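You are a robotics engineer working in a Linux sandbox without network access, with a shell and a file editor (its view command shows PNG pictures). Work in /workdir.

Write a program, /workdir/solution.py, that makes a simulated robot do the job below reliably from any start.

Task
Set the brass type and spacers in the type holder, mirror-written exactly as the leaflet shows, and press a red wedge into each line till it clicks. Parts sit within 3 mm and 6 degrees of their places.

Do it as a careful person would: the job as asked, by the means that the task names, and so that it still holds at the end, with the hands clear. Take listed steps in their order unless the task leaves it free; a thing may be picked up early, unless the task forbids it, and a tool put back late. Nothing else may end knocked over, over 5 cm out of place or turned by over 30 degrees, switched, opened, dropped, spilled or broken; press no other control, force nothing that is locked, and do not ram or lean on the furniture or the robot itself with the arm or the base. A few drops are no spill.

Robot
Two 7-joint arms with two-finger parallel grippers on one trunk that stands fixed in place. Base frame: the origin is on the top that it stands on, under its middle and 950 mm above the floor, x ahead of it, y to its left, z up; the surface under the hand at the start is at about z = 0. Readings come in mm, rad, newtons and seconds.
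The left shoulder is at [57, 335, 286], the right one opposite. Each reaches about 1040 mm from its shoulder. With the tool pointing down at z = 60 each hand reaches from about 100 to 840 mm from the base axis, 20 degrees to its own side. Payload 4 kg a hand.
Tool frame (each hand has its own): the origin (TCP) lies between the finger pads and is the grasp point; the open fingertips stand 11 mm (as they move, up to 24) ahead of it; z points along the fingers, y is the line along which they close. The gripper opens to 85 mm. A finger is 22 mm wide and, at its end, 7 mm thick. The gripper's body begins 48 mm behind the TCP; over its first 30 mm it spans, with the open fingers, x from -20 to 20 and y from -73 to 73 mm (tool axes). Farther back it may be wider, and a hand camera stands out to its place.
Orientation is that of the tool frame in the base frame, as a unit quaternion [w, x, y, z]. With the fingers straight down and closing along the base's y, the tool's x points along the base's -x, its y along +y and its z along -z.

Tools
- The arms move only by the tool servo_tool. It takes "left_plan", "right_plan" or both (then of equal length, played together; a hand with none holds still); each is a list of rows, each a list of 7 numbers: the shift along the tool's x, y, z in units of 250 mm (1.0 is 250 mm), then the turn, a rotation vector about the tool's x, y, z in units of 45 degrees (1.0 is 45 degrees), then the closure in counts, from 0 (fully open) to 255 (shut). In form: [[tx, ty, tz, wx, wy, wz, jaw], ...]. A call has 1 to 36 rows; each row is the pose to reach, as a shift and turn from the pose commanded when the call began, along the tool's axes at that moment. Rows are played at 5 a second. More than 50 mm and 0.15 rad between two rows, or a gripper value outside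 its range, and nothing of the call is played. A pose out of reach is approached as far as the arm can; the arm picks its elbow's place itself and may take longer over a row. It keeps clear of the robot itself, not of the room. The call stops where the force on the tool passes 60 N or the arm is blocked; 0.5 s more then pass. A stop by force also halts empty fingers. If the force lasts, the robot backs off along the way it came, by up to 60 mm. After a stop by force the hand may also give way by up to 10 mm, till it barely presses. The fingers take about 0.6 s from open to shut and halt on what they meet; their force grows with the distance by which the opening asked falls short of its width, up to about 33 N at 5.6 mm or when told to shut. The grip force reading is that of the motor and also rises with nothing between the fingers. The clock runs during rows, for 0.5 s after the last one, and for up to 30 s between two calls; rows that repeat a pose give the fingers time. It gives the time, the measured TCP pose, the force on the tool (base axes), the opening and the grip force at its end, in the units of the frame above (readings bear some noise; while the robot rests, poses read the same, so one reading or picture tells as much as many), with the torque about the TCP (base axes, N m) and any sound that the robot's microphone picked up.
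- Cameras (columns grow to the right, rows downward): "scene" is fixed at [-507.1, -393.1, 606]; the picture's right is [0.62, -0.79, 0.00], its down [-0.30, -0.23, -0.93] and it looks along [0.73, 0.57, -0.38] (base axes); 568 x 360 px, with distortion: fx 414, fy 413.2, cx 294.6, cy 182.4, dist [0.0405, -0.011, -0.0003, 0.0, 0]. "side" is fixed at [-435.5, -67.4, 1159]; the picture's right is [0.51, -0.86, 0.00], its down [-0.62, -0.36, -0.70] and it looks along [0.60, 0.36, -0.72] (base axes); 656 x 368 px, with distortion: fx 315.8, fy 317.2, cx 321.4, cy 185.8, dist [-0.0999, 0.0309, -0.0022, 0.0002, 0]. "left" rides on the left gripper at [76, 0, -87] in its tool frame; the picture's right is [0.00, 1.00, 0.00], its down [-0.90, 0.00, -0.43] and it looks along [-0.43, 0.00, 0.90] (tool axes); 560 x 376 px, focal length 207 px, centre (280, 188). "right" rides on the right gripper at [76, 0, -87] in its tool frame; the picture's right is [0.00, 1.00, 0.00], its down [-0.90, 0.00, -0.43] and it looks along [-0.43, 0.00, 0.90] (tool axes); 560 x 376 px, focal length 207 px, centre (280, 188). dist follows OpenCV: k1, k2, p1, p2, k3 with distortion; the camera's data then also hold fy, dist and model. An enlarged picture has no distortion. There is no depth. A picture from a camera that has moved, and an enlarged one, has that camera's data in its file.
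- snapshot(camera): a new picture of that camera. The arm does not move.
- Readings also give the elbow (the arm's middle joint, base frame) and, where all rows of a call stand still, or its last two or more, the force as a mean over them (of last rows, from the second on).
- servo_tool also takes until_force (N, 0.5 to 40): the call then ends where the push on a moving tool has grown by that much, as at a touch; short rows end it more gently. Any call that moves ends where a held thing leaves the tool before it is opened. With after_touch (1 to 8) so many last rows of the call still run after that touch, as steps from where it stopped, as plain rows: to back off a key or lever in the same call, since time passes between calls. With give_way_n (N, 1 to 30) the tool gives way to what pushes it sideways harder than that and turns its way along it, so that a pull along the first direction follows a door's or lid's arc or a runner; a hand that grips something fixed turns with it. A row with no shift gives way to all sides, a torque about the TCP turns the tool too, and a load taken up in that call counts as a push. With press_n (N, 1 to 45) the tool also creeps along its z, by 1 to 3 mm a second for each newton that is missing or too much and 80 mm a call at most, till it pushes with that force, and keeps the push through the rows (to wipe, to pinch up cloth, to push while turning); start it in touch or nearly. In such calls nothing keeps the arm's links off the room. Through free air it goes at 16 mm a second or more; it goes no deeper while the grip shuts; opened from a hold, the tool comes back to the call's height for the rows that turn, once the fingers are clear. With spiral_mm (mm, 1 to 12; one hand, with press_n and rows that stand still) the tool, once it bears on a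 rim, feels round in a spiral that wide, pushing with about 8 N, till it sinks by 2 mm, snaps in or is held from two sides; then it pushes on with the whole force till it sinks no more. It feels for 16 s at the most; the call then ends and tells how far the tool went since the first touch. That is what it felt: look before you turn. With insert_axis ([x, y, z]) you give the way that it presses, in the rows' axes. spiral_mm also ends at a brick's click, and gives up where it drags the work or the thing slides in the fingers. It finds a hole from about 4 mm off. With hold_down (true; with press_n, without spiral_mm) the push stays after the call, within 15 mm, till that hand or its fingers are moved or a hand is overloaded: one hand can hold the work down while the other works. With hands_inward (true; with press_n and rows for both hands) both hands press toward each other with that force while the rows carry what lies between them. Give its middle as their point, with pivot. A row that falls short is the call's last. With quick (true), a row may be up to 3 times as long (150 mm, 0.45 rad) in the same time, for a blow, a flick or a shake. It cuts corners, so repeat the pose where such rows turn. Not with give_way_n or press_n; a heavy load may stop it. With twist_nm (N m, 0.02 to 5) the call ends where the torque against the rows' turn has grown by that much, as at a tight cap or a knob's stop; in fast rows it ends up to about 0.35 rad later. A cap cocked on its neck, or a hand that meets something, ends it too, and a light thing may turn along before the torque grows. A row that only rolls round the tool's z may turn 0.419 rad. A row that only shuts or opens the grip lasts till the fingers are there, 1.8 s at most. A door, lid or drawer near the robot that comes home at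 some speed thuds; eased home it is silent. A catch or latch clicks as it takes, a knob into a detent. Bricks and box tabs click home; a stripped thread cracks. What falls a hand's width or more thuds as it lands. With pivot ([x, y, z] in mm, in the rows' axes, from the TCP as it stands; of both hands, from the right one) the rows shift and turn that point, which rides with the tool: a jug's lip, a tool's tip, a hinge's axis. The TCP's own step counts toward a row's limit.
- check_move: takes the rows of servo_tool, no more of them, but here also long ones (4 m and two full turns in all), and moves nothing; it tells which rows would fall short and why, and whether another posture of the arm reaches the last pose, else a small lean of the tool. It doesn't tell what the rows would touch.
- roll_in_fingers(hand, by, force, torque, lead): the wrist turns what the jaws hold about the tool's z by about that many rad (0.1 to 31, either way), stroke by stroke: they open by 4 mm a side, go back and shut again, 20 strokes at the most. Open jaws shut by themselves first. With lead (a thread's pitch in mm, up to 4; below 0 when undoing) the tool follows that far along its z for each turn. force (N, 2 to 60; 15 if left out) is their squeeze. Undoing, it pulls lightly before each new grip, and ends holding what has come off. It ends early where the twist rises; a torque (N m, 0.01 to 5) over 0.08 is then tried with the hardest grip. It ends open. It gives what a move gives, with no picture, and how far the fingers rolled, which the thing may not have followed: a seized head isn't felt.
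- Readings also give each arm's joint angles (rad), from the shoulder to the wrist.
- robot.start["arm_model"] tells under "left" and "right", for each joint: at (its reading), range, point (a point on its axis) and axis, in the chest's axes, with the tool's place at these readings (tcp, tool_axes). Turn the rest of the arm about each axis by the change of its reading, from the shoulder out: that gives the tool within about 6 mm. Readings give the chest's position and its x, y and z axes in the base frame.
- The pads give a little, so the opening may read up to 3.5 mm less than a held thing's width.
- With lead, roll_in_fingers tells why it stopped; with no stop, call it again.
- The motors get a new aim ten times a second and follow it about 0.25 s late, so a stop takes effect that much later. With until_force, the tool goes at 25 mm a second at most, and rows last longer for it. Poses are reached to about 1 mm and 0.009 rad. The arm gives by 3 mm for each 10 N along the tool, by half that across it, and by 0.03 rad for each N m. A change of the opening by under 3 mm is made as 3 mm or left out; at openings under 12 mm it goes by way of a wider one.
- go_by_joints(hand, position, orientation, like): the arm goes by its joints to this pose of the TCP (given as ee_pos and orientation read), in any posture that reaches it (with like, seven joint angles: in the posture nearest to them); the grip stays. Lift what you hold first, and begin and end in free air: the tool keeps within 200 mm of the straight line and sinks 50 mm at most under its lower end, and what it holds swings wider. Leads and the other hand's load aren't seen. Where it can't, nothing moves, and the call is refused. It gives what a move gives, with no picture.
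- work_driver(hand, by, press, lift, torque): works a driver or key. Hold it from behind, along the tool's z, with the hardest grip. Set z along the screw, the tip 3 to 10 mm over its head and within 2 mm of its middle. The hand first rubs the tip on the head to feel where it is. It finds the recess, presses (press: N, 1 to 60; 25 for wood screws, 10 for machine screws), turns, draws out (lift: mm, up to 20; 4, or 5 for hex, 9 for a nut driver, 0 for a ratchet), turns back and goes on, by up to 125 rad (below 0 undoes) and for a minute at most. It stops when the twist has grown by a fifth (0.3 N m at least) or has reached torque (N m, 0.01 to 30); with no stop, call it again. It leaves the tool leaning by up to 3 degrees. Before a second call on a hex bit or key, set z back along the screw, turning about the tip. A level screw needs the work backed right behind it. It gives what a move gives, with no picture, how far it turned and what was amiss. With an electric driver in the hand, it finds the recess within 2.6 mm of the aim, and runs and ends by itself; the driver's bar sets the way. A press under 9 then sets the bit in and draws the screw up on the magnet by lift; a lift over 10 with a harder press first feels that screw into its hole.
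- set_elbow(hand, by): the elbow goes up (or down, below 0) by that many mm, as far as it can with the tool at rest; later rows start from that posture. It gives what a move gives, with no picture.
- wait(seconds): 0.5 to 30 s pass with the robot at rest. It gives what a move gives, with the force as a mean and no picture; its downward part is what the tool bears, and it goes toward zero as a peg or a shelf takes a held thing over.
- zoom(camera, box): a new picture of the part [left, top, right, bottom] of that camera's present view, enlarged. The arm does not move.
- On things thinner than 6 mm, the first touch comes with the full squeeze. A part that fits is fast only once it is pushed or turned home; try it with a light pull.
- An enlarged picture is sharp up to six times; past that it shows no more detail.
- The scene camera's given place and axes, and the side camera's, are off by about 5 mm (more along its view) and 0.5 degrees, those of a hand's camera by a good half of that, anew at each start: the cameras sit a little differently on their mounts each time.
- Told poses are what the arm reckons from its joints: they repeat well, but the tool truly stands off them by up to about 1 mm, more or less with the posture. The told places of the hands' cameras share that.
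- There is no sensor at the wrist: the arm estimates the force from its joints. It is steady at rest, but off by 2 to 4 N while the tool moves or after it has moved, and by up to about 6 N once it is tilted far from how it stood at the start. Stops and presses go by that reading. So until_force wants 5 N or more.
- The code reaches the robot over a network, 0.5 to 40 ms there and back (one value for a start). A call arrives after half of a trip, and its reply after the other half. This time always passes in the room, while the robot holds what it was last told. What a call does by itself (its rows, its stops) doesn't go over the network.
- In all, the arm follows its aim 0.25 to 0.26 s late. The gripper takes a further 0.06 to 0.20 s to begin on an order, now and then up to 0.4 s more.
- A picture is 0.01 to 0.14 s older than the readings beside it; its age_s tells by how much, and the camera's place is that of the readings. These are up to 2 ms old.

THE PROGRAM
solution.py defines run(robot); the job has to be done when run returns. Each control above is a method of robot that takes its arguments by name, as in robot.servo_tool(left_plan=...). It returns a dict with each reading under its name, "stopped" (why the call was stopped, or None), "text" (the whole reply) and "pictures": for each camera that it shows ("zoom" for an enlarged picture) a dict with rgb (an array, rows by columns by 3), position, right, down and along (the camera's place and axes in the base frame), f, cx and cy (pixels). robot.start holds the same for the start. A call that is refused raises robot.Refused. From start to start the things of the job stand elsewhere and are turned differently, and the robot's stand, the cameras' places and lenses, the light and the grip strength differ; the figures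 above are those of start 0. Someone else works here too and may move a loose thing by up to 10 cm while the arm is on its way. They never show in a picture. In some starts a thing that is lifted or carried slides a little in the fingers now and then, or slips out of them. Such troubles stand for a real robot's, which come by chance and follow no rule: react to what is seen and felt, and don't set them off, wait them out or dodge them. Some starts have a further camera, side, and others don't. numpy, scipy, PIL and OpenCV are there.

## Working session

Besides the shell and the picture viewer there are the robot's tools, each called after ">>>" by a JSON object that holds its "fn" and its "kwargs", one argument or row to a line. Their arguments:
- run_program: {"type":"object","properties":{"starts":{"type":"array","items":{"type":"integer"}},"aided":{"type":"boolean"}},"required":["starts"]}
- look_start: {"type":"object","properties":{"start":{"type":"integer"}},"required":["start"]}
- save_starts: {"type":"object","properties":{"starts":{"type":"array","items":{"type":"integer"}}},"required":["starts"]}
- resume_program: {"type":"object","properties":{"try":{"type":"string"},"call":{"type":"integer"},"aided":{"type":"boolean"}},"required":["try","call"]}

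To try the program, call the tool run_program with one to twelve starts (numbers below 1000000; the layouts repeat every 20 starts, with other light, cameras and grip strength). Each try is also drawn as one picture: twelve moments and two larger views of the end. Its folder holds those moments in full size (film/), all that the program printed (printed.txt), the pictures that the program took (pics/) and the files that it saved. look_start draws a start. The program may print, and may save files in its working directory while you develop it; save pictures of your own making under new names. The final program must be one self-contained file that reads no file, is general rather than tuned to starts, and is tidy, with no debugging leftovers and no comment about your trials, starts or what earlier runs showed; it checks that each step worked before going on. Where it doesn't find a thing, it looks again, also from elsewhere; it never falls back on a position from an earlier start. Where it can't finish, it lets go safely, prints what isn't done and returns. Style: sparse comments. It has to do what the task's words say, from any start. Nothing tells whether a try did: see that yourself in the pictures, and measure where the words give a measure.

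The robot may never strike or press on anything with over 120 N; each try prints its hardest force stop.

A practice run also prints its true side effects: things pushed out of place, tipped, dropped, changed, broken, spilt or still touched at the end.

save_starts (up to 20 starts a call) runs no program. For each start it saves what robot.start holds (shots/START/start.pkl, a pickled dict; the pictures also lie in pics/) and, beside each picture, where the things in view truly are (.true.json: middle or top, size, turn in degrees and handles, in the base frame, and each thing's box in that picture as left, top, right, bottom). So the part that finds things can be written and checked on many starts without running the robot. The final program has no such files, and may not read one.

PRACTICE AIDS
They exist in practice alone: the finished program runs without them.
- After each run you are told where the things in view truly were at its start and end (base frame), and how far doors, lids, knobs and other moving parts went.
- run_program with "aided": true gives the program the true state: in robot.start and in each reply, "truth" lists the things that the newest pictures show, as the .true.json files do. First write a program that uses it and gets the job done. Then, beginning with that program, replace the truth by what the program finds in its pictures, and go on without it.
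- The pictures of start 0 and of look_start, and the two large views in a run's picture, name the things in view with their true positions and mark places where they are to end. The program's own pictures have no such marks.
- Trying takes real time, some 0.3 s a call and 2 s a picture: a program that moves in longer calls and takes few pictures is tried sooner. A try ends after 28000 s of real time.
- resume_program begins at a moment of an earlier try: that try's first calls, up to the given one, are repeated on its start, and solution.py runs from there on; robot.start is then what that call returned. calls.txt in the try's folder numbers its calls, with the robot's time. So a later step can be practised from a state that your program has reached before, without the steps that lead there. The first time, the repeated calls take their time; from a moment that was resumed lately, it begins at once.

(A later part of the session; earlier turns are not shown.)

```bash
cd /workdir && wc -l dev/p*.py && cat dev/p5.py
```

```text
  125 dev/p0.py
  336 dev/p1.py
  284 dev/p2.py
  295 dev/p3.py
  224 dev/p4.py
  631 dev/p5.py
 1895 total


# ---------------------------------------------------------------- the job

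class GiveUp(Exception):
    pass


class Mishap(Exception):
    """A step went wrong in a way that can be put right."""


def around(centre, x, y, heights=(0, 30)):
    return np.vstack([rectangle(-x, x, -y, y, z) for z in heights]) + [centre[0], centre[1], 0]


def cube(centre, half):
    return around(centre, half, half, (centre[2] - half / 2, centre[2] + half / 2))


def plausible(piece):
    return piece.match > (0.5 if piece.shape.glyph and piece.standing else 0.38)


class Job:
    HOME_YAW, LOOK_HEIGHT, SURVEY_HEIGHT = 90.0, 105.0, 165.0
    TILES = (-70, -165), (-70, -325), (115, -325), (115, -165), (115, -5)
    OUTER_TILES = (-70, -5), (-70, 100), (115, 100), (115, -440), (-70, -440)

    def __init__(self, robot):
        self.robot, self.arm, self.forme = robot, Arm(robot, "left"), Holder()
        self.scene, self.held = Scene(self.arm), None
        self.last_seen, self.to_search, self.pad_give = None, None, []

    # Getting about

    def clear_the_way(self):
        other = Arm(self.robot, "right")
        for arm in (other, self.arm):
            arm.move(Pose([*arm.pose.p[:2], max(arm.pose.p[2], 340)], arm.pose.R))
        other.move(hand_at([250, -470, 400], -130))

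    def rise(self, height):
        self.go(Pose([*self.arm.pose.p[:2], max(height, self.arm.pose.p[2])], self.arm.pose.R))

    def go(self, *goals, step=None, **options):
        """Moves the hand, and notices if it loses what it holds."""
        arm, start = self.arm, self.arm.pose.p
        done = arm.move(*goals, step=step or (25 if self.held else 40), **options)
        if self.held and arm.stopped:
            arm.move(rest=2)
        if self.held and arm.gap < 4:
            log('LOST', self.held.name, arm.gap, arm.pose.p)
            back, lost = (start - arm.pose.p) * [1, 1, 0], self.held
            self.held = None
            self.last_seen = self.to_search = arm.pose.p + unit(back) * min(60, np.linalg.norm(back))
            self.rise(75)
            raise Mishap(f"the {lost.name} slipped out of the fingers")
        return done

    def way(self, goal, height):
        """A level way to above the goal, bent where the turning hand would sweep into the tall things."""
        corners = self.arm.route(goal, height)
        if not self.scene.holder:
            return corners
        poses = self.arm.path(corners, 25, corners[0])
        bends = np.array([self.scene.trespass(pose) for pose in poses])
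        bends = np.maximum(0, bends - np.minimum(bends[0], bends[-1]))
        return [corners[0], *map(Pose.moved, poses, -bends), corners[-1]] if bends.max() > 2 else corners

    def safe_height(self, goal, gap):
        """The lowest height at which the hand and its load clear everything on the way to the goal."""
        arm, scene = self.arm, self.scene
        load = [(Pose(self.held.pose.p), np.abs(self.held.pose.R) @ self.held.shape.half)] if self.held else []
        things = np.vstack([scene.solids(), scene.clutter]) if scene.holder else np.zeros((0, 3))
        height = max(arm.pose.p[2], goal.p[2], 45)
        while True:
            ways = self.way(goal, height)
            checks = (distances(pose, gap, things, load) for pose in arm.path(ways, 15, ways[0]))
            if all(min(gaps.min(initial=99), lowest - 20) > 8 for gaps, lowest in checks):
                return height
            height += 10

    def travel(self, goal, gap=None):
        """Takes the hand over what is in the way; by feel, if it has to leave the open space."""
        arm = self.arm
        cramped = self.scene.holder and max(map(self.scene.among_tall_things, (arm.pose, goal))) > 5
        caution = {"until_force": 12} if cramped else {}
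        for attempt in range(3):
            if self.scene.holder and (attempt == 2 or arm.wrist_flipped or arm.shoulder_wound):
                self.rise(150)
                middle = np.r_[self.scene.anchor + [40, -150], 330]
                self.go(arm.pointing_down(arm.pose, middle))
                arm.unwind(hand_at(middle, self.HOME_YAW))
                log('UNWIND', arm.joints)
            arm.raise_elbow()
            height = self.safe_height(goal, max(arm.gap, gap or 0)) + 60 * attempt
            if height > arm.pose.p[2] + 3 and gap is not None:
                self.rise(height)
            first, *between, last = self.way(goal, height)
            rising, sinking = (2 * (height > end.p[2] + 3) for end in (arm.pose, goal))
            if self.go(*[first] * rising, *between, *[last] * sinking, goal, gap=gap, rest=2, **caution):
                return
            log('TRAVEL failed', attempt, arm.stopped, arm.miss(goal), arm.joints)
            self.go(*arm.way_back())
        raise Mishap("the arm could not get where it had to")

    def lookout(self, p, yaw):
        """A pose near p, at its height, that the arm can take and that keeps off the tall things."""
        p, anchor, low = np.array(p, float), self.scene.anchor, p[2] < 320
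        if low:
            p[:2] = np.clip(p[:2], (anchor[0] - 170, max(anchor[1] - 400, -270)), anchor + [140, 20])
        for _ in range(100):
            way = (p - self.arm.shoulder) * [1, 1, 0]
            twist = (yaw - bearing(way)) % 360
            pose = hand_at(p, yaw + np.clip(twist, 30, 330) - twist)
            if low:
                pose = pose.moved(-self.scene.trespass(pose))
            if self.arm.reaches(pose, 8):
                break
            p += 5 * (unit(unit(way) - EY) if np.linalg.norm(way) < 400 else -unit(way))
        return pose

    def look(self, points, eye, height, yaw=HOME_YAW):
        """A view of the points with the camera above eye and the fingertips at this height."""
        goal = self.lookout([*(eye[:2] + 76 * about(EZ, yaw)[:2, 0]), height], yaw)
        if self.held:
            self.travel(goal)
        else:
            with suppress(Mishap):
                self.travel(goal, gap=85)
        view = self.arm.picture(points)
        if self.held:
            view.screens.append((self.arm.pose * self.held.pose, self.held.shape.half + 3))
        return view

    # Finding things

    def find_holder(self):
        scene = self.scene
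        looks = [(eye, 330) for eye in ([330, 110], [330, -60], [430, 250], [250, 280], [480, 0])]
        if scene.holder:
            looks.insert(0, (scene.holder.pose.p[:2] - [0, 60], 190))
        for eye, height in looks:
            middle = np.add(eye, [0, 0.27 * height])
            view = self.look(around(middle, 220, 220), np.array(eye), height)
            likeness, pose = spot_holder(self.forme, view, middle, (150, 170))
            log('holder', likeness, pose.p, pose.yaw)
            holder = Piece(self.forme, pose).fit([view], (4, 3, 2, 1.2), play=RESTING)
            log('holder match', holder.match)
            if likeness > 0.6 or likeness > 0.4 and holder.match > 0.55:
                scene.holder = holder
                scene.anchor = pose.p[:2] if scene.anchor is None else scene.anchor
                return
        raise GiveUp("the type holder was not found")

    def track_holder(self, views, just_found=False):
        """Refits the holder; tells whether it was still about where it had been."""
        holder = self.scene.holder
        screens = [(holder.pose * piece.pose, piece.shape.half) for piece in self.forme.pieces]
        seen = Piece(self.forme, holder.pose).fit(views, screens=screens, play=RESTING)
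        log('channel', seen.match, Piece(self.forme, seen.pose).judge(views, screens, seen.pose.R[:, 0]).match, sp(holder.pose.inv() * seen.pose))
        least = 0.33 if just_found else 0.45
        found = seen.match > least and seen.judge(views, screens, across=seen.pose.R[:, 0]).match > least
        if found:
            holder.pose = seen.pose
        return found

    def calibrate_camera(self):
        holder, views = self.scene.holder, []
        for yaw, height, side in ((30, 200, 50), (120, 200, -50), (210, 200, 50), (290, 200, -40),
                                  (270, 90, 0), (180, 90, 0), (90, 90, 0), (20, 90, 0)):
            eye = holder.pose.p - 25 * EY + about(EZ, yaw) @ [-55, side, 0]
            views.append(self.look(holder.pose(rectangle(-100, 100, -48, 48, Holder.TOP)), eye, height, yaw))
        mount = calibrate(views, holder)
        log('mount', sp(mount), 'holder', sp(holder.pose), 'match', holder.match, [round(Piece(self.forme, holder.pose).judge([v]).match, 2) for v in views])
        if min(holder.judge([view]).match for view in views) < 0.35:
            return False
        rib = holder.pose(grid(np.arange(-70, 70, 2), np.arange(-8, 9), Holder.TOP))
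        self.arm.mount, self.arm.balance = mount, 125 / np.mean([view.sample(view.rgb, rib) for view in views[:4]], (0, 1, 2))
        return True

    def scan(self, centre, half, height, spread, top):
        """Four views of a patch from its corners; near the tall things, two of them with the hand turned round."""
        x, y = self.scene.anchor
        middle = np.array([np.clip(centre[0], x - 170 + spread, x + 140 - spread), centre[1], 0])
        near, points = half[1] - 0.27 * (height + 85), around(centre, *half, (0, top - 7))
        corners = (90, 0, -0.8), (90, 1.2, -1), (90, 1.4, 0.8), (90, 0.2, 1)
        if centre[1] - near - 1.3 * spread > y - 90:
            corners = (270, 1.2, -1), (270, 1, 0.8), *corners[1:3]
        return [self.look(points, middle + about(EZ, yaw) @ [-near - back * spread, side * spread, 0], height, yaw)
                for yaw, back, side in corners]

    def top_near(self, spot, reach):
        """The greatest height at which a loose piece's top can be near the spot."""
        return 37 if outside(np.array([[*spot[:2], 0]]), [self.scene.holder.box], reach)[0] else 66

    def scan_closely(self, spot):
        top = self.top_near(spot, 15)
        return self.scan(spot, (34, 28), self.LOOK_HEIGHT + top - 37, 65, top)

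    def take_stock(self, views, centre, half, covered, guesses, top):
        """Notes afresh the pieces on a patch of the table."""
        scene = self.scene
        beyond = [piece for piece in scene.loose if not covered(piece.pose.p)]
        fixed = [scene.holder] + [p for p in beyond if p.sure and (np.abs(p.pose.p[:2] - centre) < half + 40).all()]
        known = []
        for piece in scene.loose:
            seeing = [view for view in views if view.sees(piece.pose.p)]
            if piece.sure and piece not in beyond:
                again = Piece(piece.shape, piece.pose).fit(seeing, (1.8, 1.2, 0.8, 0.6), scene.holder.boxes)
                if again.match > 0.38 and angle_of(again.pose.R @ piece.pose.R.T) < 8:
                    again.pose.R, again.sure = piece.pose.R, True
                    known.append(again)
        found, cloud = find_pieces(views, centre, half, fixed, known, guesses, top)
        scene.loose = [piece for piece in found if covered(piece.pose.p)]
        scene.loose += [p for p in beyond if all(overlap(p.box, other.box) < 2 for other in scene.loose)]
        scene.loose += [p for p in found if not covered(p.pose.p) and all(overlap(p.box, other.box) < 2 for other in scene.loose)]
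        return [piece for piece in found if piece in scene.loose and not piece.sure], cloud

    def survey(self, tiles, anywhere=False):
        """Looks over tiles of the table; anywhere takes in the top of the holder too."""
        scene, half = self.scene, np.array([112, 90])
        tiles = scene.anchor + tiles
        top = max(self.top_near(tile, 90) for tile in tiles) if anywhere else 37
        views = [view for tile in tiles for view in self.scan(tile, half, self.SURVEY_HEIGHT, 70, top)]
        keep('survey%04d' % _count[0], dict(views=pack(views), anchor=scene.anchor, holder=(scene.holder.pose.p, scene.holder.pose.R), tiles=tiles, top=top, state=snapshot(self)))
        if top > 37:
            self.check_line_ends()

        def covered(points):
            return (np.abs(points[..., None, :2] - tiles) < half - 10).all(-1).any(-1)

        centre, reach = (tiles.max(0) + tiles.min(0)) / 2, np.ptp(tiles, axis=0) / 2 + half
        found, (points, ways) = self.take_stock(views, centre, reach, covered, (), top)
        for piece in found:
            piece.sure = piece.standing and piece.score > 70 and covered(piece.pose.p)
            log('  found', show(piece))
        scene.note_clutter(points, ways, covered)

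    def read_from_the_side(self, piece):
        """Looks at a lying letter's face, and again if that turns out to be on another side."""
        screens = self.scene.holder.boxes + [other.box for other in self.scene.loose if other.sure]
        for _ in range(3):
            facing = unit(piece.pose.R[:, 2] * [1, 1, 0])
            views = [*piece.views, self.look(cube(piece.pose.p, 25), piece.pose.p + 160 * facing, 90, bearing(-facing))]
            piece = identify(piece.fit(views, (1.0, 0.6), screens), views, screens)
            if piece.pose.R[:, 2] @ facing > 0.5 or abs(piece.pose.R[2, 2]) > 0.72:
                break
        return piece

    def examine(self, guess):
        """Looks closely at where a piece seems to be and notes afresh what lies there."""
        scene, spot, half = self.scene, guess.pose.p, np.array([30, 30])
        views, top = self.scan_closely(spot), self.top_near(spot, 15)
        keep('near%04d' % _count[0], dict(views=pack(views), spot=spot, top=top, state=snapshot(self)))

        def covered(point):
            return np.linalg.norm(point[:2] - spot[:2]) < 18

        scene.loose = [piece for piece in scene.loose if np.linalg.norm(piece.pose.p[:2] - spot[:2]) > 8]
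        for piece in self.take_stock(views, spot[:2], half, covered, [guess], top)[0]:
            scene.loose.remove(piece)
            if covered(piece.pose.p) and piece.shape.glyph and abs(piece.pose.R[2, 2]) < 0.72 and piece.score > 22:
                log('  first', show(piece))
                piece = self.read_from_the_side(piece)
            piece.sure = covered(piece.pose.p) and piece.score > (28 if piece.name == "wide" else 20)
            log('  examined', show(piece), piece.sure)
            if piece.sure:
                scene.forget_clutter(piece)
                if piece.lean < 6 and abs(piece.bottom) < 1.5:
                    piece.pose = piece.lying_at(piece.pose.p)
            if piece.sure or not covered(piece.pose.p) and piece.score > 22:
                scene.loose.append(piece)

    def surplus(self):
        """The pieces that may have been misread, since there are too many of their name."""
        counts = Counter(piece.name for piece in self.scene.loose + self.forme.pieces if piece.sure)
        return [p for p in self.scene.loose if p.sure and counts[p.name] > STOCK[p.name] and not (p.standing and p.shape.glyph)]

    def stand_in_for(self, name):
        """A surplus letter of about this width."""
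< truncated lines 290-331 >
...ore))
            if named or unsure:
                self.examine((named + unsure)[0])
            elif searches:
                self.survey(searches.pop(0), anywhere=True)
            else:
                break
        return self.reconsider(name)

    def view_holder(self):
        """Two views of the whole holder, which is refitted to them."""
        for _ in range(2):
            holder = self.scene.holder
            points = holder.pose(around([0, 0], 95, 48, [30]))
            views = [self.look(points, holder.pose.p + [side, -50, 0], 110) for side in (-35, 35)]
            if self.track_holder(views):
                break
            self.find_holder()
        return views

    def still_set(self, piece, views):
        holder = self.scene.holder
        screens = [(holder.pose * pose, half) for pose, half in self.forme.boxes if pose is not piece.pose]
        seen = Piece(piece.shape, holder.pose * piece.pose).fit(views, (2, 1.2, 0.8, 0.6), screens, RESTING)
        off = (holder.pose * piece.pose).inv() * seen.pose
        log('  still', piece.name, seen.match, sp(off))
        return seen.match > (0.42 if piece.shape.glyph else 0.3) and np.linalg.norm(off.p) < 3 and angle_of(off.R) < 6

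    def check_line_ends(self):
        """Takes pieces that were knocked out of an open line's end off the list of those set."""
        views = self.view_holder()
        for pieces in self.forme.lines:
            while pieces and pieces[-1].name != "wedge" and not self.still_set(pieces[-1], views):
                self.scene.loose.append(Piece(pieces[-1].shape, self.scene.holder.pose * pieces.pop().pose))

    # Handling pieces

    def pick(self, piece, grip):
        arm, scene = self.arm, self.scene
        hand = piece.pose * grip.hand
        up = unit(EZ - hand.R[2, 1] * hand.R[:, 1])
        clear = (piece.corners @ up).max() - hand.p @ up + 11 * abs(hand.R[:, 0] @ up)
        self.travel(hand.moved((clear + 14) * up), gap=grip.gap)
        view = arm.picture(cube(piece.pose.p, 22))
        others = scene.holder.boxes + [other.box for other in scene.loose if other is not piece and other.sure]
        seen = Piece(piece.shape, piece.pose).fit([view], screens=others, play=RESTING)
        log('hover', show(seen), 'shift', seen.pose.p - piece.pose.p, wrap(seen.pose.yaw - piece.pose.yaw))
        piece.sure, self.last_seen = False, piece.pose.p
        if not plausible(seen):
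            raise Mishap(f"the {piece.name} is not where it was seen")
        hand = seen.pose * grip.hand
        self.go(hand.moved((clear + 4) * up))
        self.go(hand, until_force=8)
        miss = hand.inv()(arm.pose.p)
        if np.linalg.norm(miss) < 3:
            self.go(gap=0)
        excess = arm.gap - grip.width - np.median(self.pad_give or [0])
        log('closed', arm.gap, grip.width, excess, miss, arm.force)
        gripped = excess < 1.5 and (excess > -3.5 if grip.on_faces else arm.gap > 6)
        # A spacer's two long sides differ by a millimetre only, which the fingers tell better than the camera.
        rolled = (piece.shape.colour == "grey" and grip.on_faces and abs(grip.hand.R[0, 1]) < 0.5
                  and 0.6 < excess * np.sign(20.5 - grip.width) < 1.5)
        if rolled:
            piece.pose, piece.sure = seen.pose * Pose(R=about(EX, 90)), True
        elif not gripped:
            scene.failed.append(hand)
        if rolled or not gripped:
            self.go(gap=grip.gap)
            self.go(arm.aim.moved((clear + 14) * up))
            raise Mishap(f"the {piece.name} was not gripped as planned")
        scene.failed.clear()
        if piece.shape.glyph and piece.upright and grip.width == BODY:
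            self.pad_give.append(arm.gap - BODY)
        self.held = Piece(piece.shape, (grip.hand * Pose(miss * [1, 0, 1])).inv())
        scene.loose.remove(piece)
        self.go(arm.aim.moved((clear + 14) * up))

    def check_hold(self, points=()):
        """A view of the held piece, which also tells where it sits in the fingers now."""
        arm = self.arm
        expected = arm.pose * self.held.pose
        view = arm.picture(np.vstack([cube(expected.p, 22), *points]))
        seen = in_the_fingers(Piece(self.held.shape, expected), view, arm.pose)
        log('hold', seen.match, seen.match, sp(expected.inv() * seen.pose), 'across', np.linalg.norm(np.cross(seen.pose.p - expected.p, unit(expected.p - view.pose.p))), 'gap', arm.gap)
        if seen.match > 0.4:
            self.held.pose = arm.pose.inv() * seen.pose
        view.screens.append(seen.box)
        return view

    def release(self):
        arm = self.arm
        piece, self.held = Piece(self.held.shape, arm.pose * self.held.pose), None
        self.go(gap=np.ptp(piece.corners @ arm.pose.R[:, 1]) + 7)
        self.go(arm.aim.moved(30 * EZ), rest=1)
        self.last_seen = piece.pose.p
        return piece

    def put_down(self, goal):
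        """Stands the held piece on the table; it has to be looked at again before it is trusted."""
        self.travel(goal.moved(14 * EZ) * self.held.pose.inv())
        self.check_hold()
        hand = goal * self.held.pose.inv()
        if not self.arm.reaches(hand):
            hand = Pose(goal.p, self.arm.pose.R) * Pose(-self.held.pose.p)
        lowest = min((hand * self.held.pose)(self.held.shape.corners)[:, 2].min(), lowest_point(hand, self.arm.gap))
        hand = hand.moved(-lowest * EZ)
        self.go(hand.moved(7 * EZ))
        self.go(hand.moved(-0.3 * EZ), until_force=6, step=2)
        log('put', self.arm.pose.p - hand.p, self.arm.force)
        self.scene.loose.append(self.release())

    def put_aside(self):
        spot = self.scene.free_spots(self.scene.solids())[0]
        self.put_down(Piece(self.held.shape, self.arm.pose * self.held.pose).lying_at(spot))

    def beside(self, slot):
        return self.scene.holder.pose(around([slot.p[0], slot.p[1] / 3], 45, 40, [Holder.TOP]))

    def fit_to_set(self):
        """Whether the held piece sits in the fingers so that they stay off the rim and the piece before."""
        shape, hand = self.held.shape, self.held.pose.inv()
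        tips = hand([[11, 0, 0], [-11, 0, 0]])
        return (tips[:, 2].min() + shape.half[2] > Holder.TOP - Holder.FLOOR - 0.5 and tips[:, 0].max() < shape.half[0] + 2
                and tips[:, 2].min() < shape.half[2] - 2 and -hand.R[2, 2] > 0.83)

    def line_up(self, slot, shift):
        """Brings the held piece to a place above its slot, by sight."""
        def goal():
            return self.scene.holder.pose * slot.moved(shift) * self.held.pose.inv()

        just_found = False
        for _ in range(5):
            if not (self.fit_to_set() and self.arm.reaches(goal())):
                break
            self.travel(goal())
            if not self.track_holder([self.check_hold([self.beside(slot)])], just_found):
                self.find_holder()
                just_found = True
            elif self.arm.miss(goal()) < 4 and self.fit_to_set():
                return
        raise Mishap(f"the {self.held.name} could not be lined up with its place")

    def insert(self, line):
        arm, scene, shape = self.arm, self.scene, self.held.shape
        slot, wedge = self.forme.slot(shape, line), shape.name == "wedge"
        back, above = (0, 1.7) if wedge else (4, 1.2)

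        def hand(x, y, z):
            return scene.holder.pose * slot.moved([x, y, z]) * self.held.pose.inv()

        for side in (0, 0.7, -0.7, 1.4, -1.4):
            self.line_up(slot, [-back, 0, 28])
            self.go(hand(-back, side, 25))
            self.go(hand(-back, side, above), until_force=7, step=5)
            height = (arm.pose.p - hand(0, 0, 0).p)[2]
            log('lowered', hand(-back, 0, 0).inv()(arm.pose.p), arm.force)
            if height < (7.5 if wedge else 4.5):
                break
            self.go(arm.aim.moved(12 * EZ))
        else:
            self.to_search = arm.pose.p
            raise Mishap(f"the {shape.name} did not go down into the channel")
        if not wedge:
            self.go(hand(self.forme.slack(line) + 0.5, side / 2, height + 0.2), step=2.5)
            log('slid', self.forme.slack(line), hand(0, 0, 0).inv()(arm.pose.p), arm.force)
        piece = self.release()
        view = arm.picture(self.beside(slot))
        view.screens.append(piece.box)
        tracked = self.track_holder([view])
        view.screens.pop()
        piece.pose = scene.holder.pose * slot.moved(max(0, height) * wedge * EZ)
        piece.fit([view], screens=scene.holder.boxes, play=RESTING)
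        log('SET', shape.name, piece.match, sp((scene.holder.pose * slot).inv() * piece.pose))
        piece.sure = tracked and plausible(piece) and scene.seated(piece, line)
        scene.loose.append(piece)
        if not tracked:
            self.view_holder()
        return piece

    def press_wedge(self, wedge):
        """Presses on the wedge with the shut fingers; tells whether it clicked."""
        arm = self.arm
        top = wedge.pose.p + wedge.shape.half[2] * EZ
        # The hand leans away from the shoulder to reach the wedge, and toward the plain end to spare the leaflet.
        hands = [Pose(top, about(np.cross(EZ, top - arm.shoulder), lean) @ self.scene.holder.pose.R)
                 * Pose(5 * (tilt == 0) * EX, FLIP @ about(EY, tilt)) * Pose(-11 * EX)
                 for tilt in (0, -8, -15) for lean in (0, 3, 6, 9, 12)]
        hand = min(hands, key=lambda hand: (not arm.reaches(hand, 3), self.scene.among_tall_things(hand) // 6))
        self.travel(hand.moved(14 * EZ), gap=0)
        self.go(hand.moved(-2.5 * EZ), until_force=6)
        log('touch', arm.pose.p - hand.p, arm.force)
        for force in (18, 32, 45):
            if not arm.clicked:
                self.go(press_n=force, insert_axis=unit(EZ - hand.R[2]).tolist(), rest=5)
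                log('press', force, arm.pose.p - hand.p, arm.force, arm.clicked)
        self.go(hand.moved(22 * EZ), rest=1)
        return arm.clicked

    def drag(self, piece):
        """Draws a piece that lies in a channel away from the line's end, with the shut fingers pressed on it."""
        arm, holder = self.arm, self.scene.holder
        way = -holder.pose.R[:, 0]
        shift = way * np.clip(holder.pose.inv()(piece.pose.p)[0] + Holder.END - 19, 0, 35)
        hand = hand_at([*(piece.pose.p + 6 * way)[:2], Holder.TOP - 3], bearing(way))
        self.travel(hand.moved(28 * EZ), gap=0)
        self.go(hand, until_force=6)
        log('drag touch', arm.pose.p, arm.force)
        self.go(arm.aim.moved(shift), step=3, press_n=8)
        log('dragged', arm.pose.p, arm.force)
        self.go(arm.aim.moved(28 * EZ))
        piece.pose, piece.sure = piece.pose.moved(shift), False
        self.last_seen = piece.pose.p

    def clear_away(self, pieces, line):
        """Takes a step toward having the first of these pieces out of the way; tells whether there was one to take."""
        for piece in pieces:
            if not piece.sure:
                self.examine(piece)
                return True
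            if piece.name not in SPARES and (plan := self.scene.plan(piece, line, aside=True)):
                piece.pose, grip, goal = plan
                self.pick(piece, grip)
                self.put_down(goal)
                return True
        return False

    def advance(self, name, line, moves):
        """Takes one more step toward having this piece in the line's next place."""
        scene = self.scene
        seated = [piece for piece in scene.loose if piece.name == name and piece.sure and scene.seated(piece, line)]
        piece = seated[0] if seated else self.find(name)
        if not scene.seated(piece, line):
            if not scene.on_holder(piece) and self.clear_away(filter(scene.on_holder, scene.loose), line):
                return
            if not (plan := scene.plan(piece, line, moves)):
                if scene.on_holder(piece) and piece.bottom < Holder.TOP - 3:
                    return self.drag(piece)
                piece.sure = self.clear_away(scene.neighbours(piece), line)
                return
            piece.pose, grip, goal = plan
            self.arm.clicked = False
            self.pick(piece, grip)
            return self.put_down(goal) if goal else self.insert(line)
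        if name == "wedge" and not self.press_wedge(piece):
            piece.sure = False
            return self.view_holder()
        scene.loose.remove(piece)
        self.forme.add(piece.shape, line, scene.holder.pose.inv()(piece.pose.p)[0])
        self.last_seen = None
        save_state(self, name)

    def set_type(self):
        self.clear_the_way()
        for _ in range(3):
            self.find_holder()
            if self.calibrate_camera():
                break
        else:
            raise GiveUp("the hand's camera could not be matched to the holder")
        self.scene.anchor = self.scene.holder.pose.p[:2].copy()
        self.survey(self.TILES)
        save_state(self, 'start')
        self.set_lines()

    def set_lines(self):
        steps = Counter()
        for line, names in enumerate(LINES):
            while (count := len(self.forme.lines[line])) < len(names):
                steps[line, count] += 1
                if steps[line, count] > 20:
                    raise GiveUp(f"the {names[count]} could not be set in line {line + 1}")
                log('=====', names[count])
                try:
                    if self.held:
                        self.put_aside()
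                    self.advance(names[count], line, steps[line, count] - 1)
                except (Mishap, self.robot.Refused) as mishap:
                    print(f"Trying again: {mishap}.")
                    log('MISHAP', mishap)

    def faults(self):
        views = self.view_holder()
        return [f"the {piece.name} in line {line + 1} is not seen in its place"
                for line, pieces in enumerate(self.forme.lines) for piece in pieces if not self.still_set(piece, views)]

    def withdraw(self):
        """Puts down what the hand still holds and takes the hand up, clear of everything."""
        with suppress(Mishap, self.robot.Refused):
            if self.held:
                self.put_aside()
        with suppress(Mishap, self.robot.Refused):
            self.rise(140)
            if self.scene.holder and not self.held:
                self.travel(self.lookout([*(self.scene.anchor + [40, -120]), 250], self.HOME_YAW), gap=85)


def run(robot):
    job = Job(robot)
    try:
        job.set_type()
        faults = job.faults()
    except Exception as trouble:
        log(_tb.format_exc())
        faults = [str(trouble)]
        faults += [f"line {line + 1} still lacks {' '.join(names[len(done):])}"
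                   for line, (names, done) in enumerate(zip(LINES, job.forme.lines)) if len(done) < len(names)]
    job.withdraw()
    print("Not done: " + "; ".join(faults) if faults else "Both lines are set and their wedges have clicked.")
```

```bash
cd /workdir && sed -n 286,335p dev/p5.py; cat dev/p4.py
```

```text
                piece.shape = shape
                return piece

    def reconsider(self, name):
        """Looks at the surplus pieces again, for one that has the size and colour of this name."""
        holder, shape, rivals = self.scene.holder, SHAPES[name], []
        blank = Shape("blank", shape.colour, *2 * shape.half[::2])
        for piece in self.surplus():
            views = self.scan_closely(piece.pose.p)
            rival = best_of(blocks_near(piece.pose.p, [blank], views, [holder], holder.boxes), views, holder.boxes)
            log('  reconsidered', show(piece), 'as', rival and show(rival))
            if rival and rival.score > max(28, piece.score - 15) and (rival.name == name or not rival.standing):
                rivals.append((rival.score - piece.score, piece, rival.pose))
        if not rivals:
            raise GiveUp(f"no {name} was found")
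        _, piece, pose = max(rivals, key=lambda rival: rival[0])
        piece.shape, piece.pose = shape, pose
        return piece

    def just_handled(self, piece):
        return self.last_seen is not None and np.linalg.norm(piece.pose.p[:2] - self.last_seen[:2]) < 28

    def find(self, name):
        """A piece of this name whose pose is known; looks ever farther afield for it."""
        scene, searches = self.scene, [self.TILES, self.OUTER_TILES, self.TILES]
        if self.to_search is not None:
            self.survey([self.to_search[:2] - scene.anchor], anywhere=True)
            self.to_search = None
        elif self.last_seen is not None:
            searches.insert(0, [self.last_seen[:2] - scene.anchor])
        for _ in range(60):
            named = sorted((p for p in scene.loose if p.name == name),
                           key=lambda p: (not self.just_handled(p), not p.sure, not p.upright, -p.score))
            if named and named[0].sure:
                return named[0]
            if piece := self.stand_in_for(name):
                return piece
            unsure = sorted((p for p in scene.loose if not p.sure and (p.shape.colour == "red") == (name == "wedge")),
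                            key=lambda p: (p.shape.colour != SHAPES[name].colour, -p.score))
            if named or unsure:
                self.examine((named + unsure)[0])
            elif searches:
                self.survey(searches.pop(0), anywhere=True)
            else:
                break
        return self.reconsider(name)

    def view_holder(self):
        """Two views of the whole holder, which is refitted to them."""
        for _ in range(2):


# ---------------------------------------------------------------- planning

FLIP = np.diag([1.0, -1.0, -1.0])


class Grip:
    """A hand pose in a piece's frame; the fingers close along the y of the axes and come from their z."""

    def __init__(self, shape, axes, corner, depth, tilt, cost=0.0, spare=8.0):
        half, lean = np.abs(axes.T) @ shape.half, FLIP @ about(EY, tilt)
        lowest = [corner, 0, half[2] - depth]
        hand = Pose(lowest - 11 * lean[:, 0] * (1 if tilt <= 0 else -1), lean)
        face = hand.inv()(grid(*[np.linspace(-0.95, 0.95, 20)] * 2).reshape(-1, 3)[:, [0, 2, 1]] * half)
        pad = (np.abs(face[:, 0]) < 11) & (face[:, 2] < 0)
        self.area = 4 * half[0] * half[2] * pad.mean()
        off_middle = abs(hand(face[pad])[:, 0].mean()) if pad.any() else 0
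        self.hand, self.width = Pose(R=axes) * hand, np.ptp(shape.corners @ axes[:, 1])
        self.gap, self.tilt, self.on_faces = self.width + spare, tilt, np.abs(axes[:, 1]).max() > 0.99
        self.cost = cost + 400 / (min(self.area, 170) + 1) + 0.03 * depth + 0.3 * off_middle + 0.12 * abs(tilt) + 8 - spare


def setting_grips(shape):
    """Grips that leave the side toward the line's last piece free."""
    for tilt in (0, -8, -15, 10, -22, -29):
        for depth in (9.5, 8, 6.5):
            edge = min(11, shape.half[0] - 1.2 - (depth + 1) * np.tan(np.radians(max(0, -tilt))))
            for spare in (8, 5):
                yield Grip(shape, np.eye(3), edge - (tilt > 0) * 22 * np.cos(np.radians(tilt)), depth, tilt, spare=spare)


def free_grips(shape, axes, tilts):
    x, _, z = np.abs(axes.T) @ shape.half
    for tilt in tilts:
        if abs(tilt) < 25:
            corners = np.arange(x - 4, 24, 4)
        elif abs(tilt) < 30:
            corners = x - np.arange(0, 9, 2)
        else:
            # After a quarter turn the pad's other corner is the low one, and has to clear the table too.
            corners = 22 * np.cos(np.radians(tilt)) - x + np.array([1.6, 3, 5, 8])
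        for corner, depth, spare in product(corners, np.arange(2 * z - 1.6, 3, -2.4), (9, 5)):
            grip = Grip(shape, axes, corner if tilt <= 0 else -corner, depth, tilt, 6 * abs(axes[2, 1]), spare)
            if grip.area > 30:
                yield grip


def axes_for(up):
    return [Q for Q in QUARTER_TURNS if Q[:, 2] @ up > 0.9]


def turning_grips(shape, up):
    """Grips that can bring a lying piece a quarter turn nearer to standing, each with the new up."""
    for axes in axes_for(up):
        for side, tilts in ((1, (-35, -40)), (-1, (50, 55))):
            new_up = side * axes[:, 0]
            if new_up[2] > 0.9 or up[2] < -0.9 and abs(new_up[0]) > 0.9:
                yield from ((grip, new_up) for grip in free_grips(shape, axes, tilts))


def edge_grips(piece):
    """Level grips across a slanting piece, the deeper the better."""
    for edge in [*piece.pose.R.T, *-piece.pose.R.T]:
        if abs(edge[2]) < 0.9:
            for grip in free_grips(piece.shape, piece.pose.R.T @ about(EZ, bearing(edge)), (0,)):
                grip.cost += 3 * (piece.pose(grip.hand.p)[2] - piece.bottom)
                yield grip


def distances(hand, gap, points, load=()):
    boxes = [*hand_boxes(gap), *load]
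    centres, halves = np.array([pose.p for pose, _ in boxes]), np.array([half for _, half in boxes])
    margin = np.where(centres[:, 2] < -24, 3.0, 0.0)
    local = hand.inv()(points)
    local = local[(np.abs(local[:, :2]) < [125, 100]).all(1)]
    lowest = (hand(centres)[:, 2] - halves @ np.abs(hand.R[2]) - 2 * margin).min()
    return ((np.abs(local[:, None] - centres) - halves).max(2) - margin).min(1), lowest


def lowest_point(hand, gap):
    return distances(hand, gap, np.zeros((0, 3)))[1]


class Scene:
    """What is known to stand on the table, and the moves that it leaves room for."""

    STAGES = (125, 15), (125, -30), (125, 55), (95, -5), (150, -5), (95, 40), (150, 35), (160, -40), (90, -45)

    def __init__(self, arm):
        self.arm, self.holder, self.anchor, self.loose, self.failed = arm, None, None, [], []
        self.clutter, self.tall = np.zeros((2, 0, 3))

    def note_clutter(self, points, ways, covered):
        """Keeps the edge points of the tray, the stamps and whatever else is no known piece."""
        keep = outside(points, [p.box for p in self.loose if p.clear or p.sure], 2.5) & (points[:, 2] > 9)
        keep &= outside(points, [self.holder.box], [10, 5, 70]) & covered(points)
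        low, raised = points[keep & (points[:, 2] < 17)], keep & (points[:, 2] > 17)
        high = points[raised][corners_in(points[raised], ways[raised]) > 3]
        high = high[outside(high, [p.box for p in self.loose if p.clear or p.sure], 10)]
        high = high[cKDTree(high).query_ball_point(high, 16, return_length=True) > 25]
        tall, clutter = high[high[:, 2] > 42] + 12 * EZ, np.vstack([low * [1, 1, 0] + 12 * EZ, high])
        self.tall, self.clutter = (np.unique(np.round(np.vstack([old[~covered(old)], new]) / 2) * 2, axis=0)
                                   for old, new in ((self.tall, tall), (self.clutter, clutter)))

    def forget_clutter(self, piece):
        """Drops the points that turn out to be a piece's own."""
        self.clutter = self.clutter[outside(self.clutter, [piece.box], np.where(self.clutter[:, 2:] > 13, 8, 1.5))]
        self.tall = self.tall[outside(self.tall - 12 * EZ, [piece.box], 8)]

    def solids(self, without=None):
        things = [self.holder, *(p for p in self.loose if p is not without)]
        return np.vstack([self.tall] + [thing.pose(thing.shape.skin) for thing in things])

    def on_holder(self, piece):
        return piece.bottom > 12 and not outside(piece.pose.p[None], [self.holder.box], [3, 3, 50])[0]

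    def neighbours(self, piece):
        distance = {other: np.linalg.norm(other.pose.p - piece.pose.p) for other in self.loose if other is not piece}
        return sorted((other for other in distance if distance[other] < 50), key=distance.get)

    def trespass(self, hand, margin=12.0):
        """How far the hand reaches into the room of the jars behind the holder (x) and of the leaflet beside it (y)."""
        x, y, z = (hand(BULK) - [*self.anchor, 0] + [margin, margin, -margin]).T
        by_jars, by_leaflet = z < 300, (z < 265) & (x > 0.59 * z - 65)
        return np.array([(x[by_jars] - 230).max(initial=0), (y[by_leaflet] - 110).max(initial=0), 0])

    def among_tall_things(self, hand, margin=0.0):
        """By how much the wrist or the camera leaves the open space over the holder and the tray."""
        x, y, z = (hand([[0, 0, -130], [0, 0, -380], [60, 0, -130]]) - [*self.anchor, 0]).T
        low = np.minimum(z, 300)
        beyond = np.max([np.abs(x) - 175 - 0.1 * low, y - 65 - 0.2 * low, -y - 400 - 0.3 * low], 0)
        return max(*self.trespass(hand, margin), np.minimum(beyond, 330 - z).max())

    def risk(self, pose, grip, solids, floor=0.0):
        """The cost of having the open hand round a piece at this pose."""
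        hand = pose * grip.hand
        strain = max(self.arm.strain(hand), self.arm.strain(hand.moved(45 * EZ)))
        if strain == np.inf:
            return np.inf
        gaps, lowest = distances(hand, grip.gap, solids)
        room = gaps.min(initial=9)
        if room < 0.3 or lowest < floor + 1.2:
            return np.inf
        repeats = sum(np.interp(np.linalg.norm(hand.p - other.p), [2, 5, 25], [100, 50, 0]) for other in self.failed
                      if abs(hand.R[:, 1] @ other.R[:, 1]) > 0.9 and lowest < lowest_point(other, grip.gap) + 1)
        brushes = np.clip(2.5 - distances(hand, grip.gap, self.clutter)[0], 0, 2.5).sum()
        cramp = 3 * max(0, 3 - room) + max(0, floor + 4 - lowest) + 12 * self.among_tall_things(hand, 8)
        return strain + cramp + repeats + brushes

    def slot(self, shape, line):
        return self.holder.pose * self.holder.shape.slot(shape, line)

    def seated(self, piece, line):
        """Whether the piece stands the right way round in the line's next place."""
        off = self.slot(piece.shape, line).inv() * piece.pose
        x, y, z = off.p
        return (min(angle_of(off.R @ twin) for twin in piece.shape.twins) < 6 and -5 < x < 3 and abs(y) < 1.5
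                and -2 < z < (8.5 if piece.name == "wedge" else 1.8))

    def usable(self, shape, line):
        """The grips that the arm can take at the slot; if possible away from the tall things, and not steep."""
        slot = self.slot(shape, line)
        grips = [grip for grip in setting_grips(shape) if self.arm.reaches(slot * grip.hand, 3)]
        cramps = {grip.tilt: self.among_tall_things(slot * grip.hand, 3) for grip in grips}
        ranks = {tilt: (cramp // 12, max(15, abs(tilt)), cramp) for tilt, cramp in cramps.items()}
        return [grip for grip in grips if ranks[grip.tilt] == min(ranks.values())]

    def free_spots(self, solids):
        things = np.vstack([solids, self.clutter])[:, :2]
        room = [np.linalg.norm(things - spot, axis=1).min() for spot in self.anchor + self.STAGES]
        return [self.anchor + self.STAGES[k] for k in sorted(range(len(room)), key=lambda k: -min(room[k], 30))]

    def stages(self, shape, up, usable, solids):
        """Free places on the table for a piece with this side up, each with the cost of going on from there."""
        axes = axes_for(up)[0]
        onward = usable if up[2] > 0.9 else [grip for grip, _ in turning_grips(shape, up)]
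        nominal = Pose([0, 0, np.abs(up) @ shape.half + RELIEF * (up[2] < -0.9 and bool(shape.glyph))], axes.T)
        onward = sorted((g for g in onward if lowest_point(nominal * g.hand, g.gap) > 1.5), key=lambda g: g.cost)[:2]
        found = []
        for k, spot in enumerate(self.free_spots(solids)[:3]):
            for yaw in range(0, 360, 15):
                pose = Pose([*spot, 0], about(EZ, yaw)) * nominal
                found.append((k + min((self.risk(pose, grip, solids) for grip in onward), default=np.inf), pose))
        found.sort(key=lambda f: f[0])
        # A piece that is put down awkwardly can be turned to the best of these places by one more move.
        return [(min(cost, found[0][0] + 40), pose) for cost, pose in found if found[0][0] < np.inf]

    def plan(self, piece, line, moves=0, aside=False):
        """The next move for a piece, after so many: its pose, a grip, and a place on the table or None for its slot."""
        shape, solids = piece.shape, self.solids(piece)
        usable = self.usable(shape, line)
        options = []
        for twin in shape.twins:
            pose = piece.pose * Pose(R=twin)
            up = np.round(pose.R.T @ squared(pose.R)[:, 2])
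            if up[2] < 1:
                options += [(25 + grip.cost + 50 * (up[2] < 0), pose, grip, tuple(new_up))
                            for grip, new_up in turning_grips(shape, up)]
            elif not aside:
                options += [(grip.cost, pose, grip, "slot") for grip in usable]
            if twin is shape.twins[0]:
                detour = 45 + 15 * (up[2] < 1) + 50 * (up[2] < 0) + 15 * min(moves, 5)
                options += [(detour + grip.cost, pose, grip, tuple(up)) for axes in axes_for(up)
                            for grip in free_grips(shape, axes, (0, -15, 15, -28, 28))]
                options += [(detour + 60 + grip.cost, pose, grip, "as it is") for grip in edge_grips(piece) if piece.lean > 8]
        as_it_is = [(0, Pose([*spot, piece.pose.p[2] - piece.bottom], piece.pose.R)) for spot in self.free_spots(solids)[:2]]
        goals, best = {"slot": [(0, None)], "as it is": as_it_is}, (np.inf, None, None, None)
        for cost, pose, grip, way in sorted(options, key=lambda option: option[0]):
            if cost >= best[0]:
                break
            cost += self.risk(pose, grip, solids, max(0.0, piece.bottom))
            if cost >= best[0]:
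                continue
            if way not in goals:
                goals[way] = self.stages(shape, np.array(way), usable, solids)
            for onward, goal in goals[way]:
                if cost + onward >= best[0] or goal and lowest_point(goal * grip.hand, grip.gap) < 1.2:
                    break
                total = cost + onward + (self.risk(goal, grip, solids) if goal else 0)
                if total < best[0]:
                    best = total, pose, grip, goal
        log('plan', piece.name, best[0], best[2] and (sp(best[2].hand), round(best[2].area), float(best[2].gap), best[2].on_faces), best[3] and sp(best[3]))
        return best[1:] if best[2] else None
```

```bash
cd /workdir && cat > mont.py <<'E'
import sys,json,cv2,numpy as np,glob,os
d=sys.argv[1]; lo,hi=int(sys.argv[2]),int(sys.argv[3]); cols=int(sys.argv[4]) if len(sys.argv)>4 else 6
fs=[f for f in sorted(glob.glob(d+'/pics/*_zoom.png')) if lo<=int(os.path.basename(f).split('_')[0])<=hi]
w=1800//cols; h=int(w*0.72)
ims=[]
for f in fs:
    im=cv2.imread(f); s=min(w/im.shape[1],h/im.shape[0]); im=cv2.resize(im,None,fx=s,fy=s,interpolation=cv2.INTER_AREA)
    c=np.zeros((h,w,3),np.uint8); c[:im.shape[0],:im.shape[1]]=im[:h,:w]
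    j=json.load(open(f[:-4]+'.json'))
    pos=j.get('position') or j.get('pos')
    cv2.putText(c,os.path.basename(f)[:3]+' '+str([int(v) for v in pos]) if pos else '',(2,14),0,0.45,(0,255,255),1)
    ims.append(c)
while len(ims)%cols: ims.append(np.zeros((h,w,3),np.uint8))
cv2.imwrite('o.png',np.vstack([np.hstack(ims[i:i+cols]) for i in range(0,len(ims),cols)]))
E
cat runs/034_start162/pics/404_zoom.json; python mont.py runs/034_start162 384 500 7
```

```text
{"position": [353.3, 160.8, 160.3], "right": [-0.9971, -0.0764, 0.0019], "down": [-0.0625, 0.8311, 0.5527], "along": [-0.0438, 0.5509, -0.8334], "f": 788.9, "cx": 350.1, "cy": 228.6, "age_s": 0.084}
```

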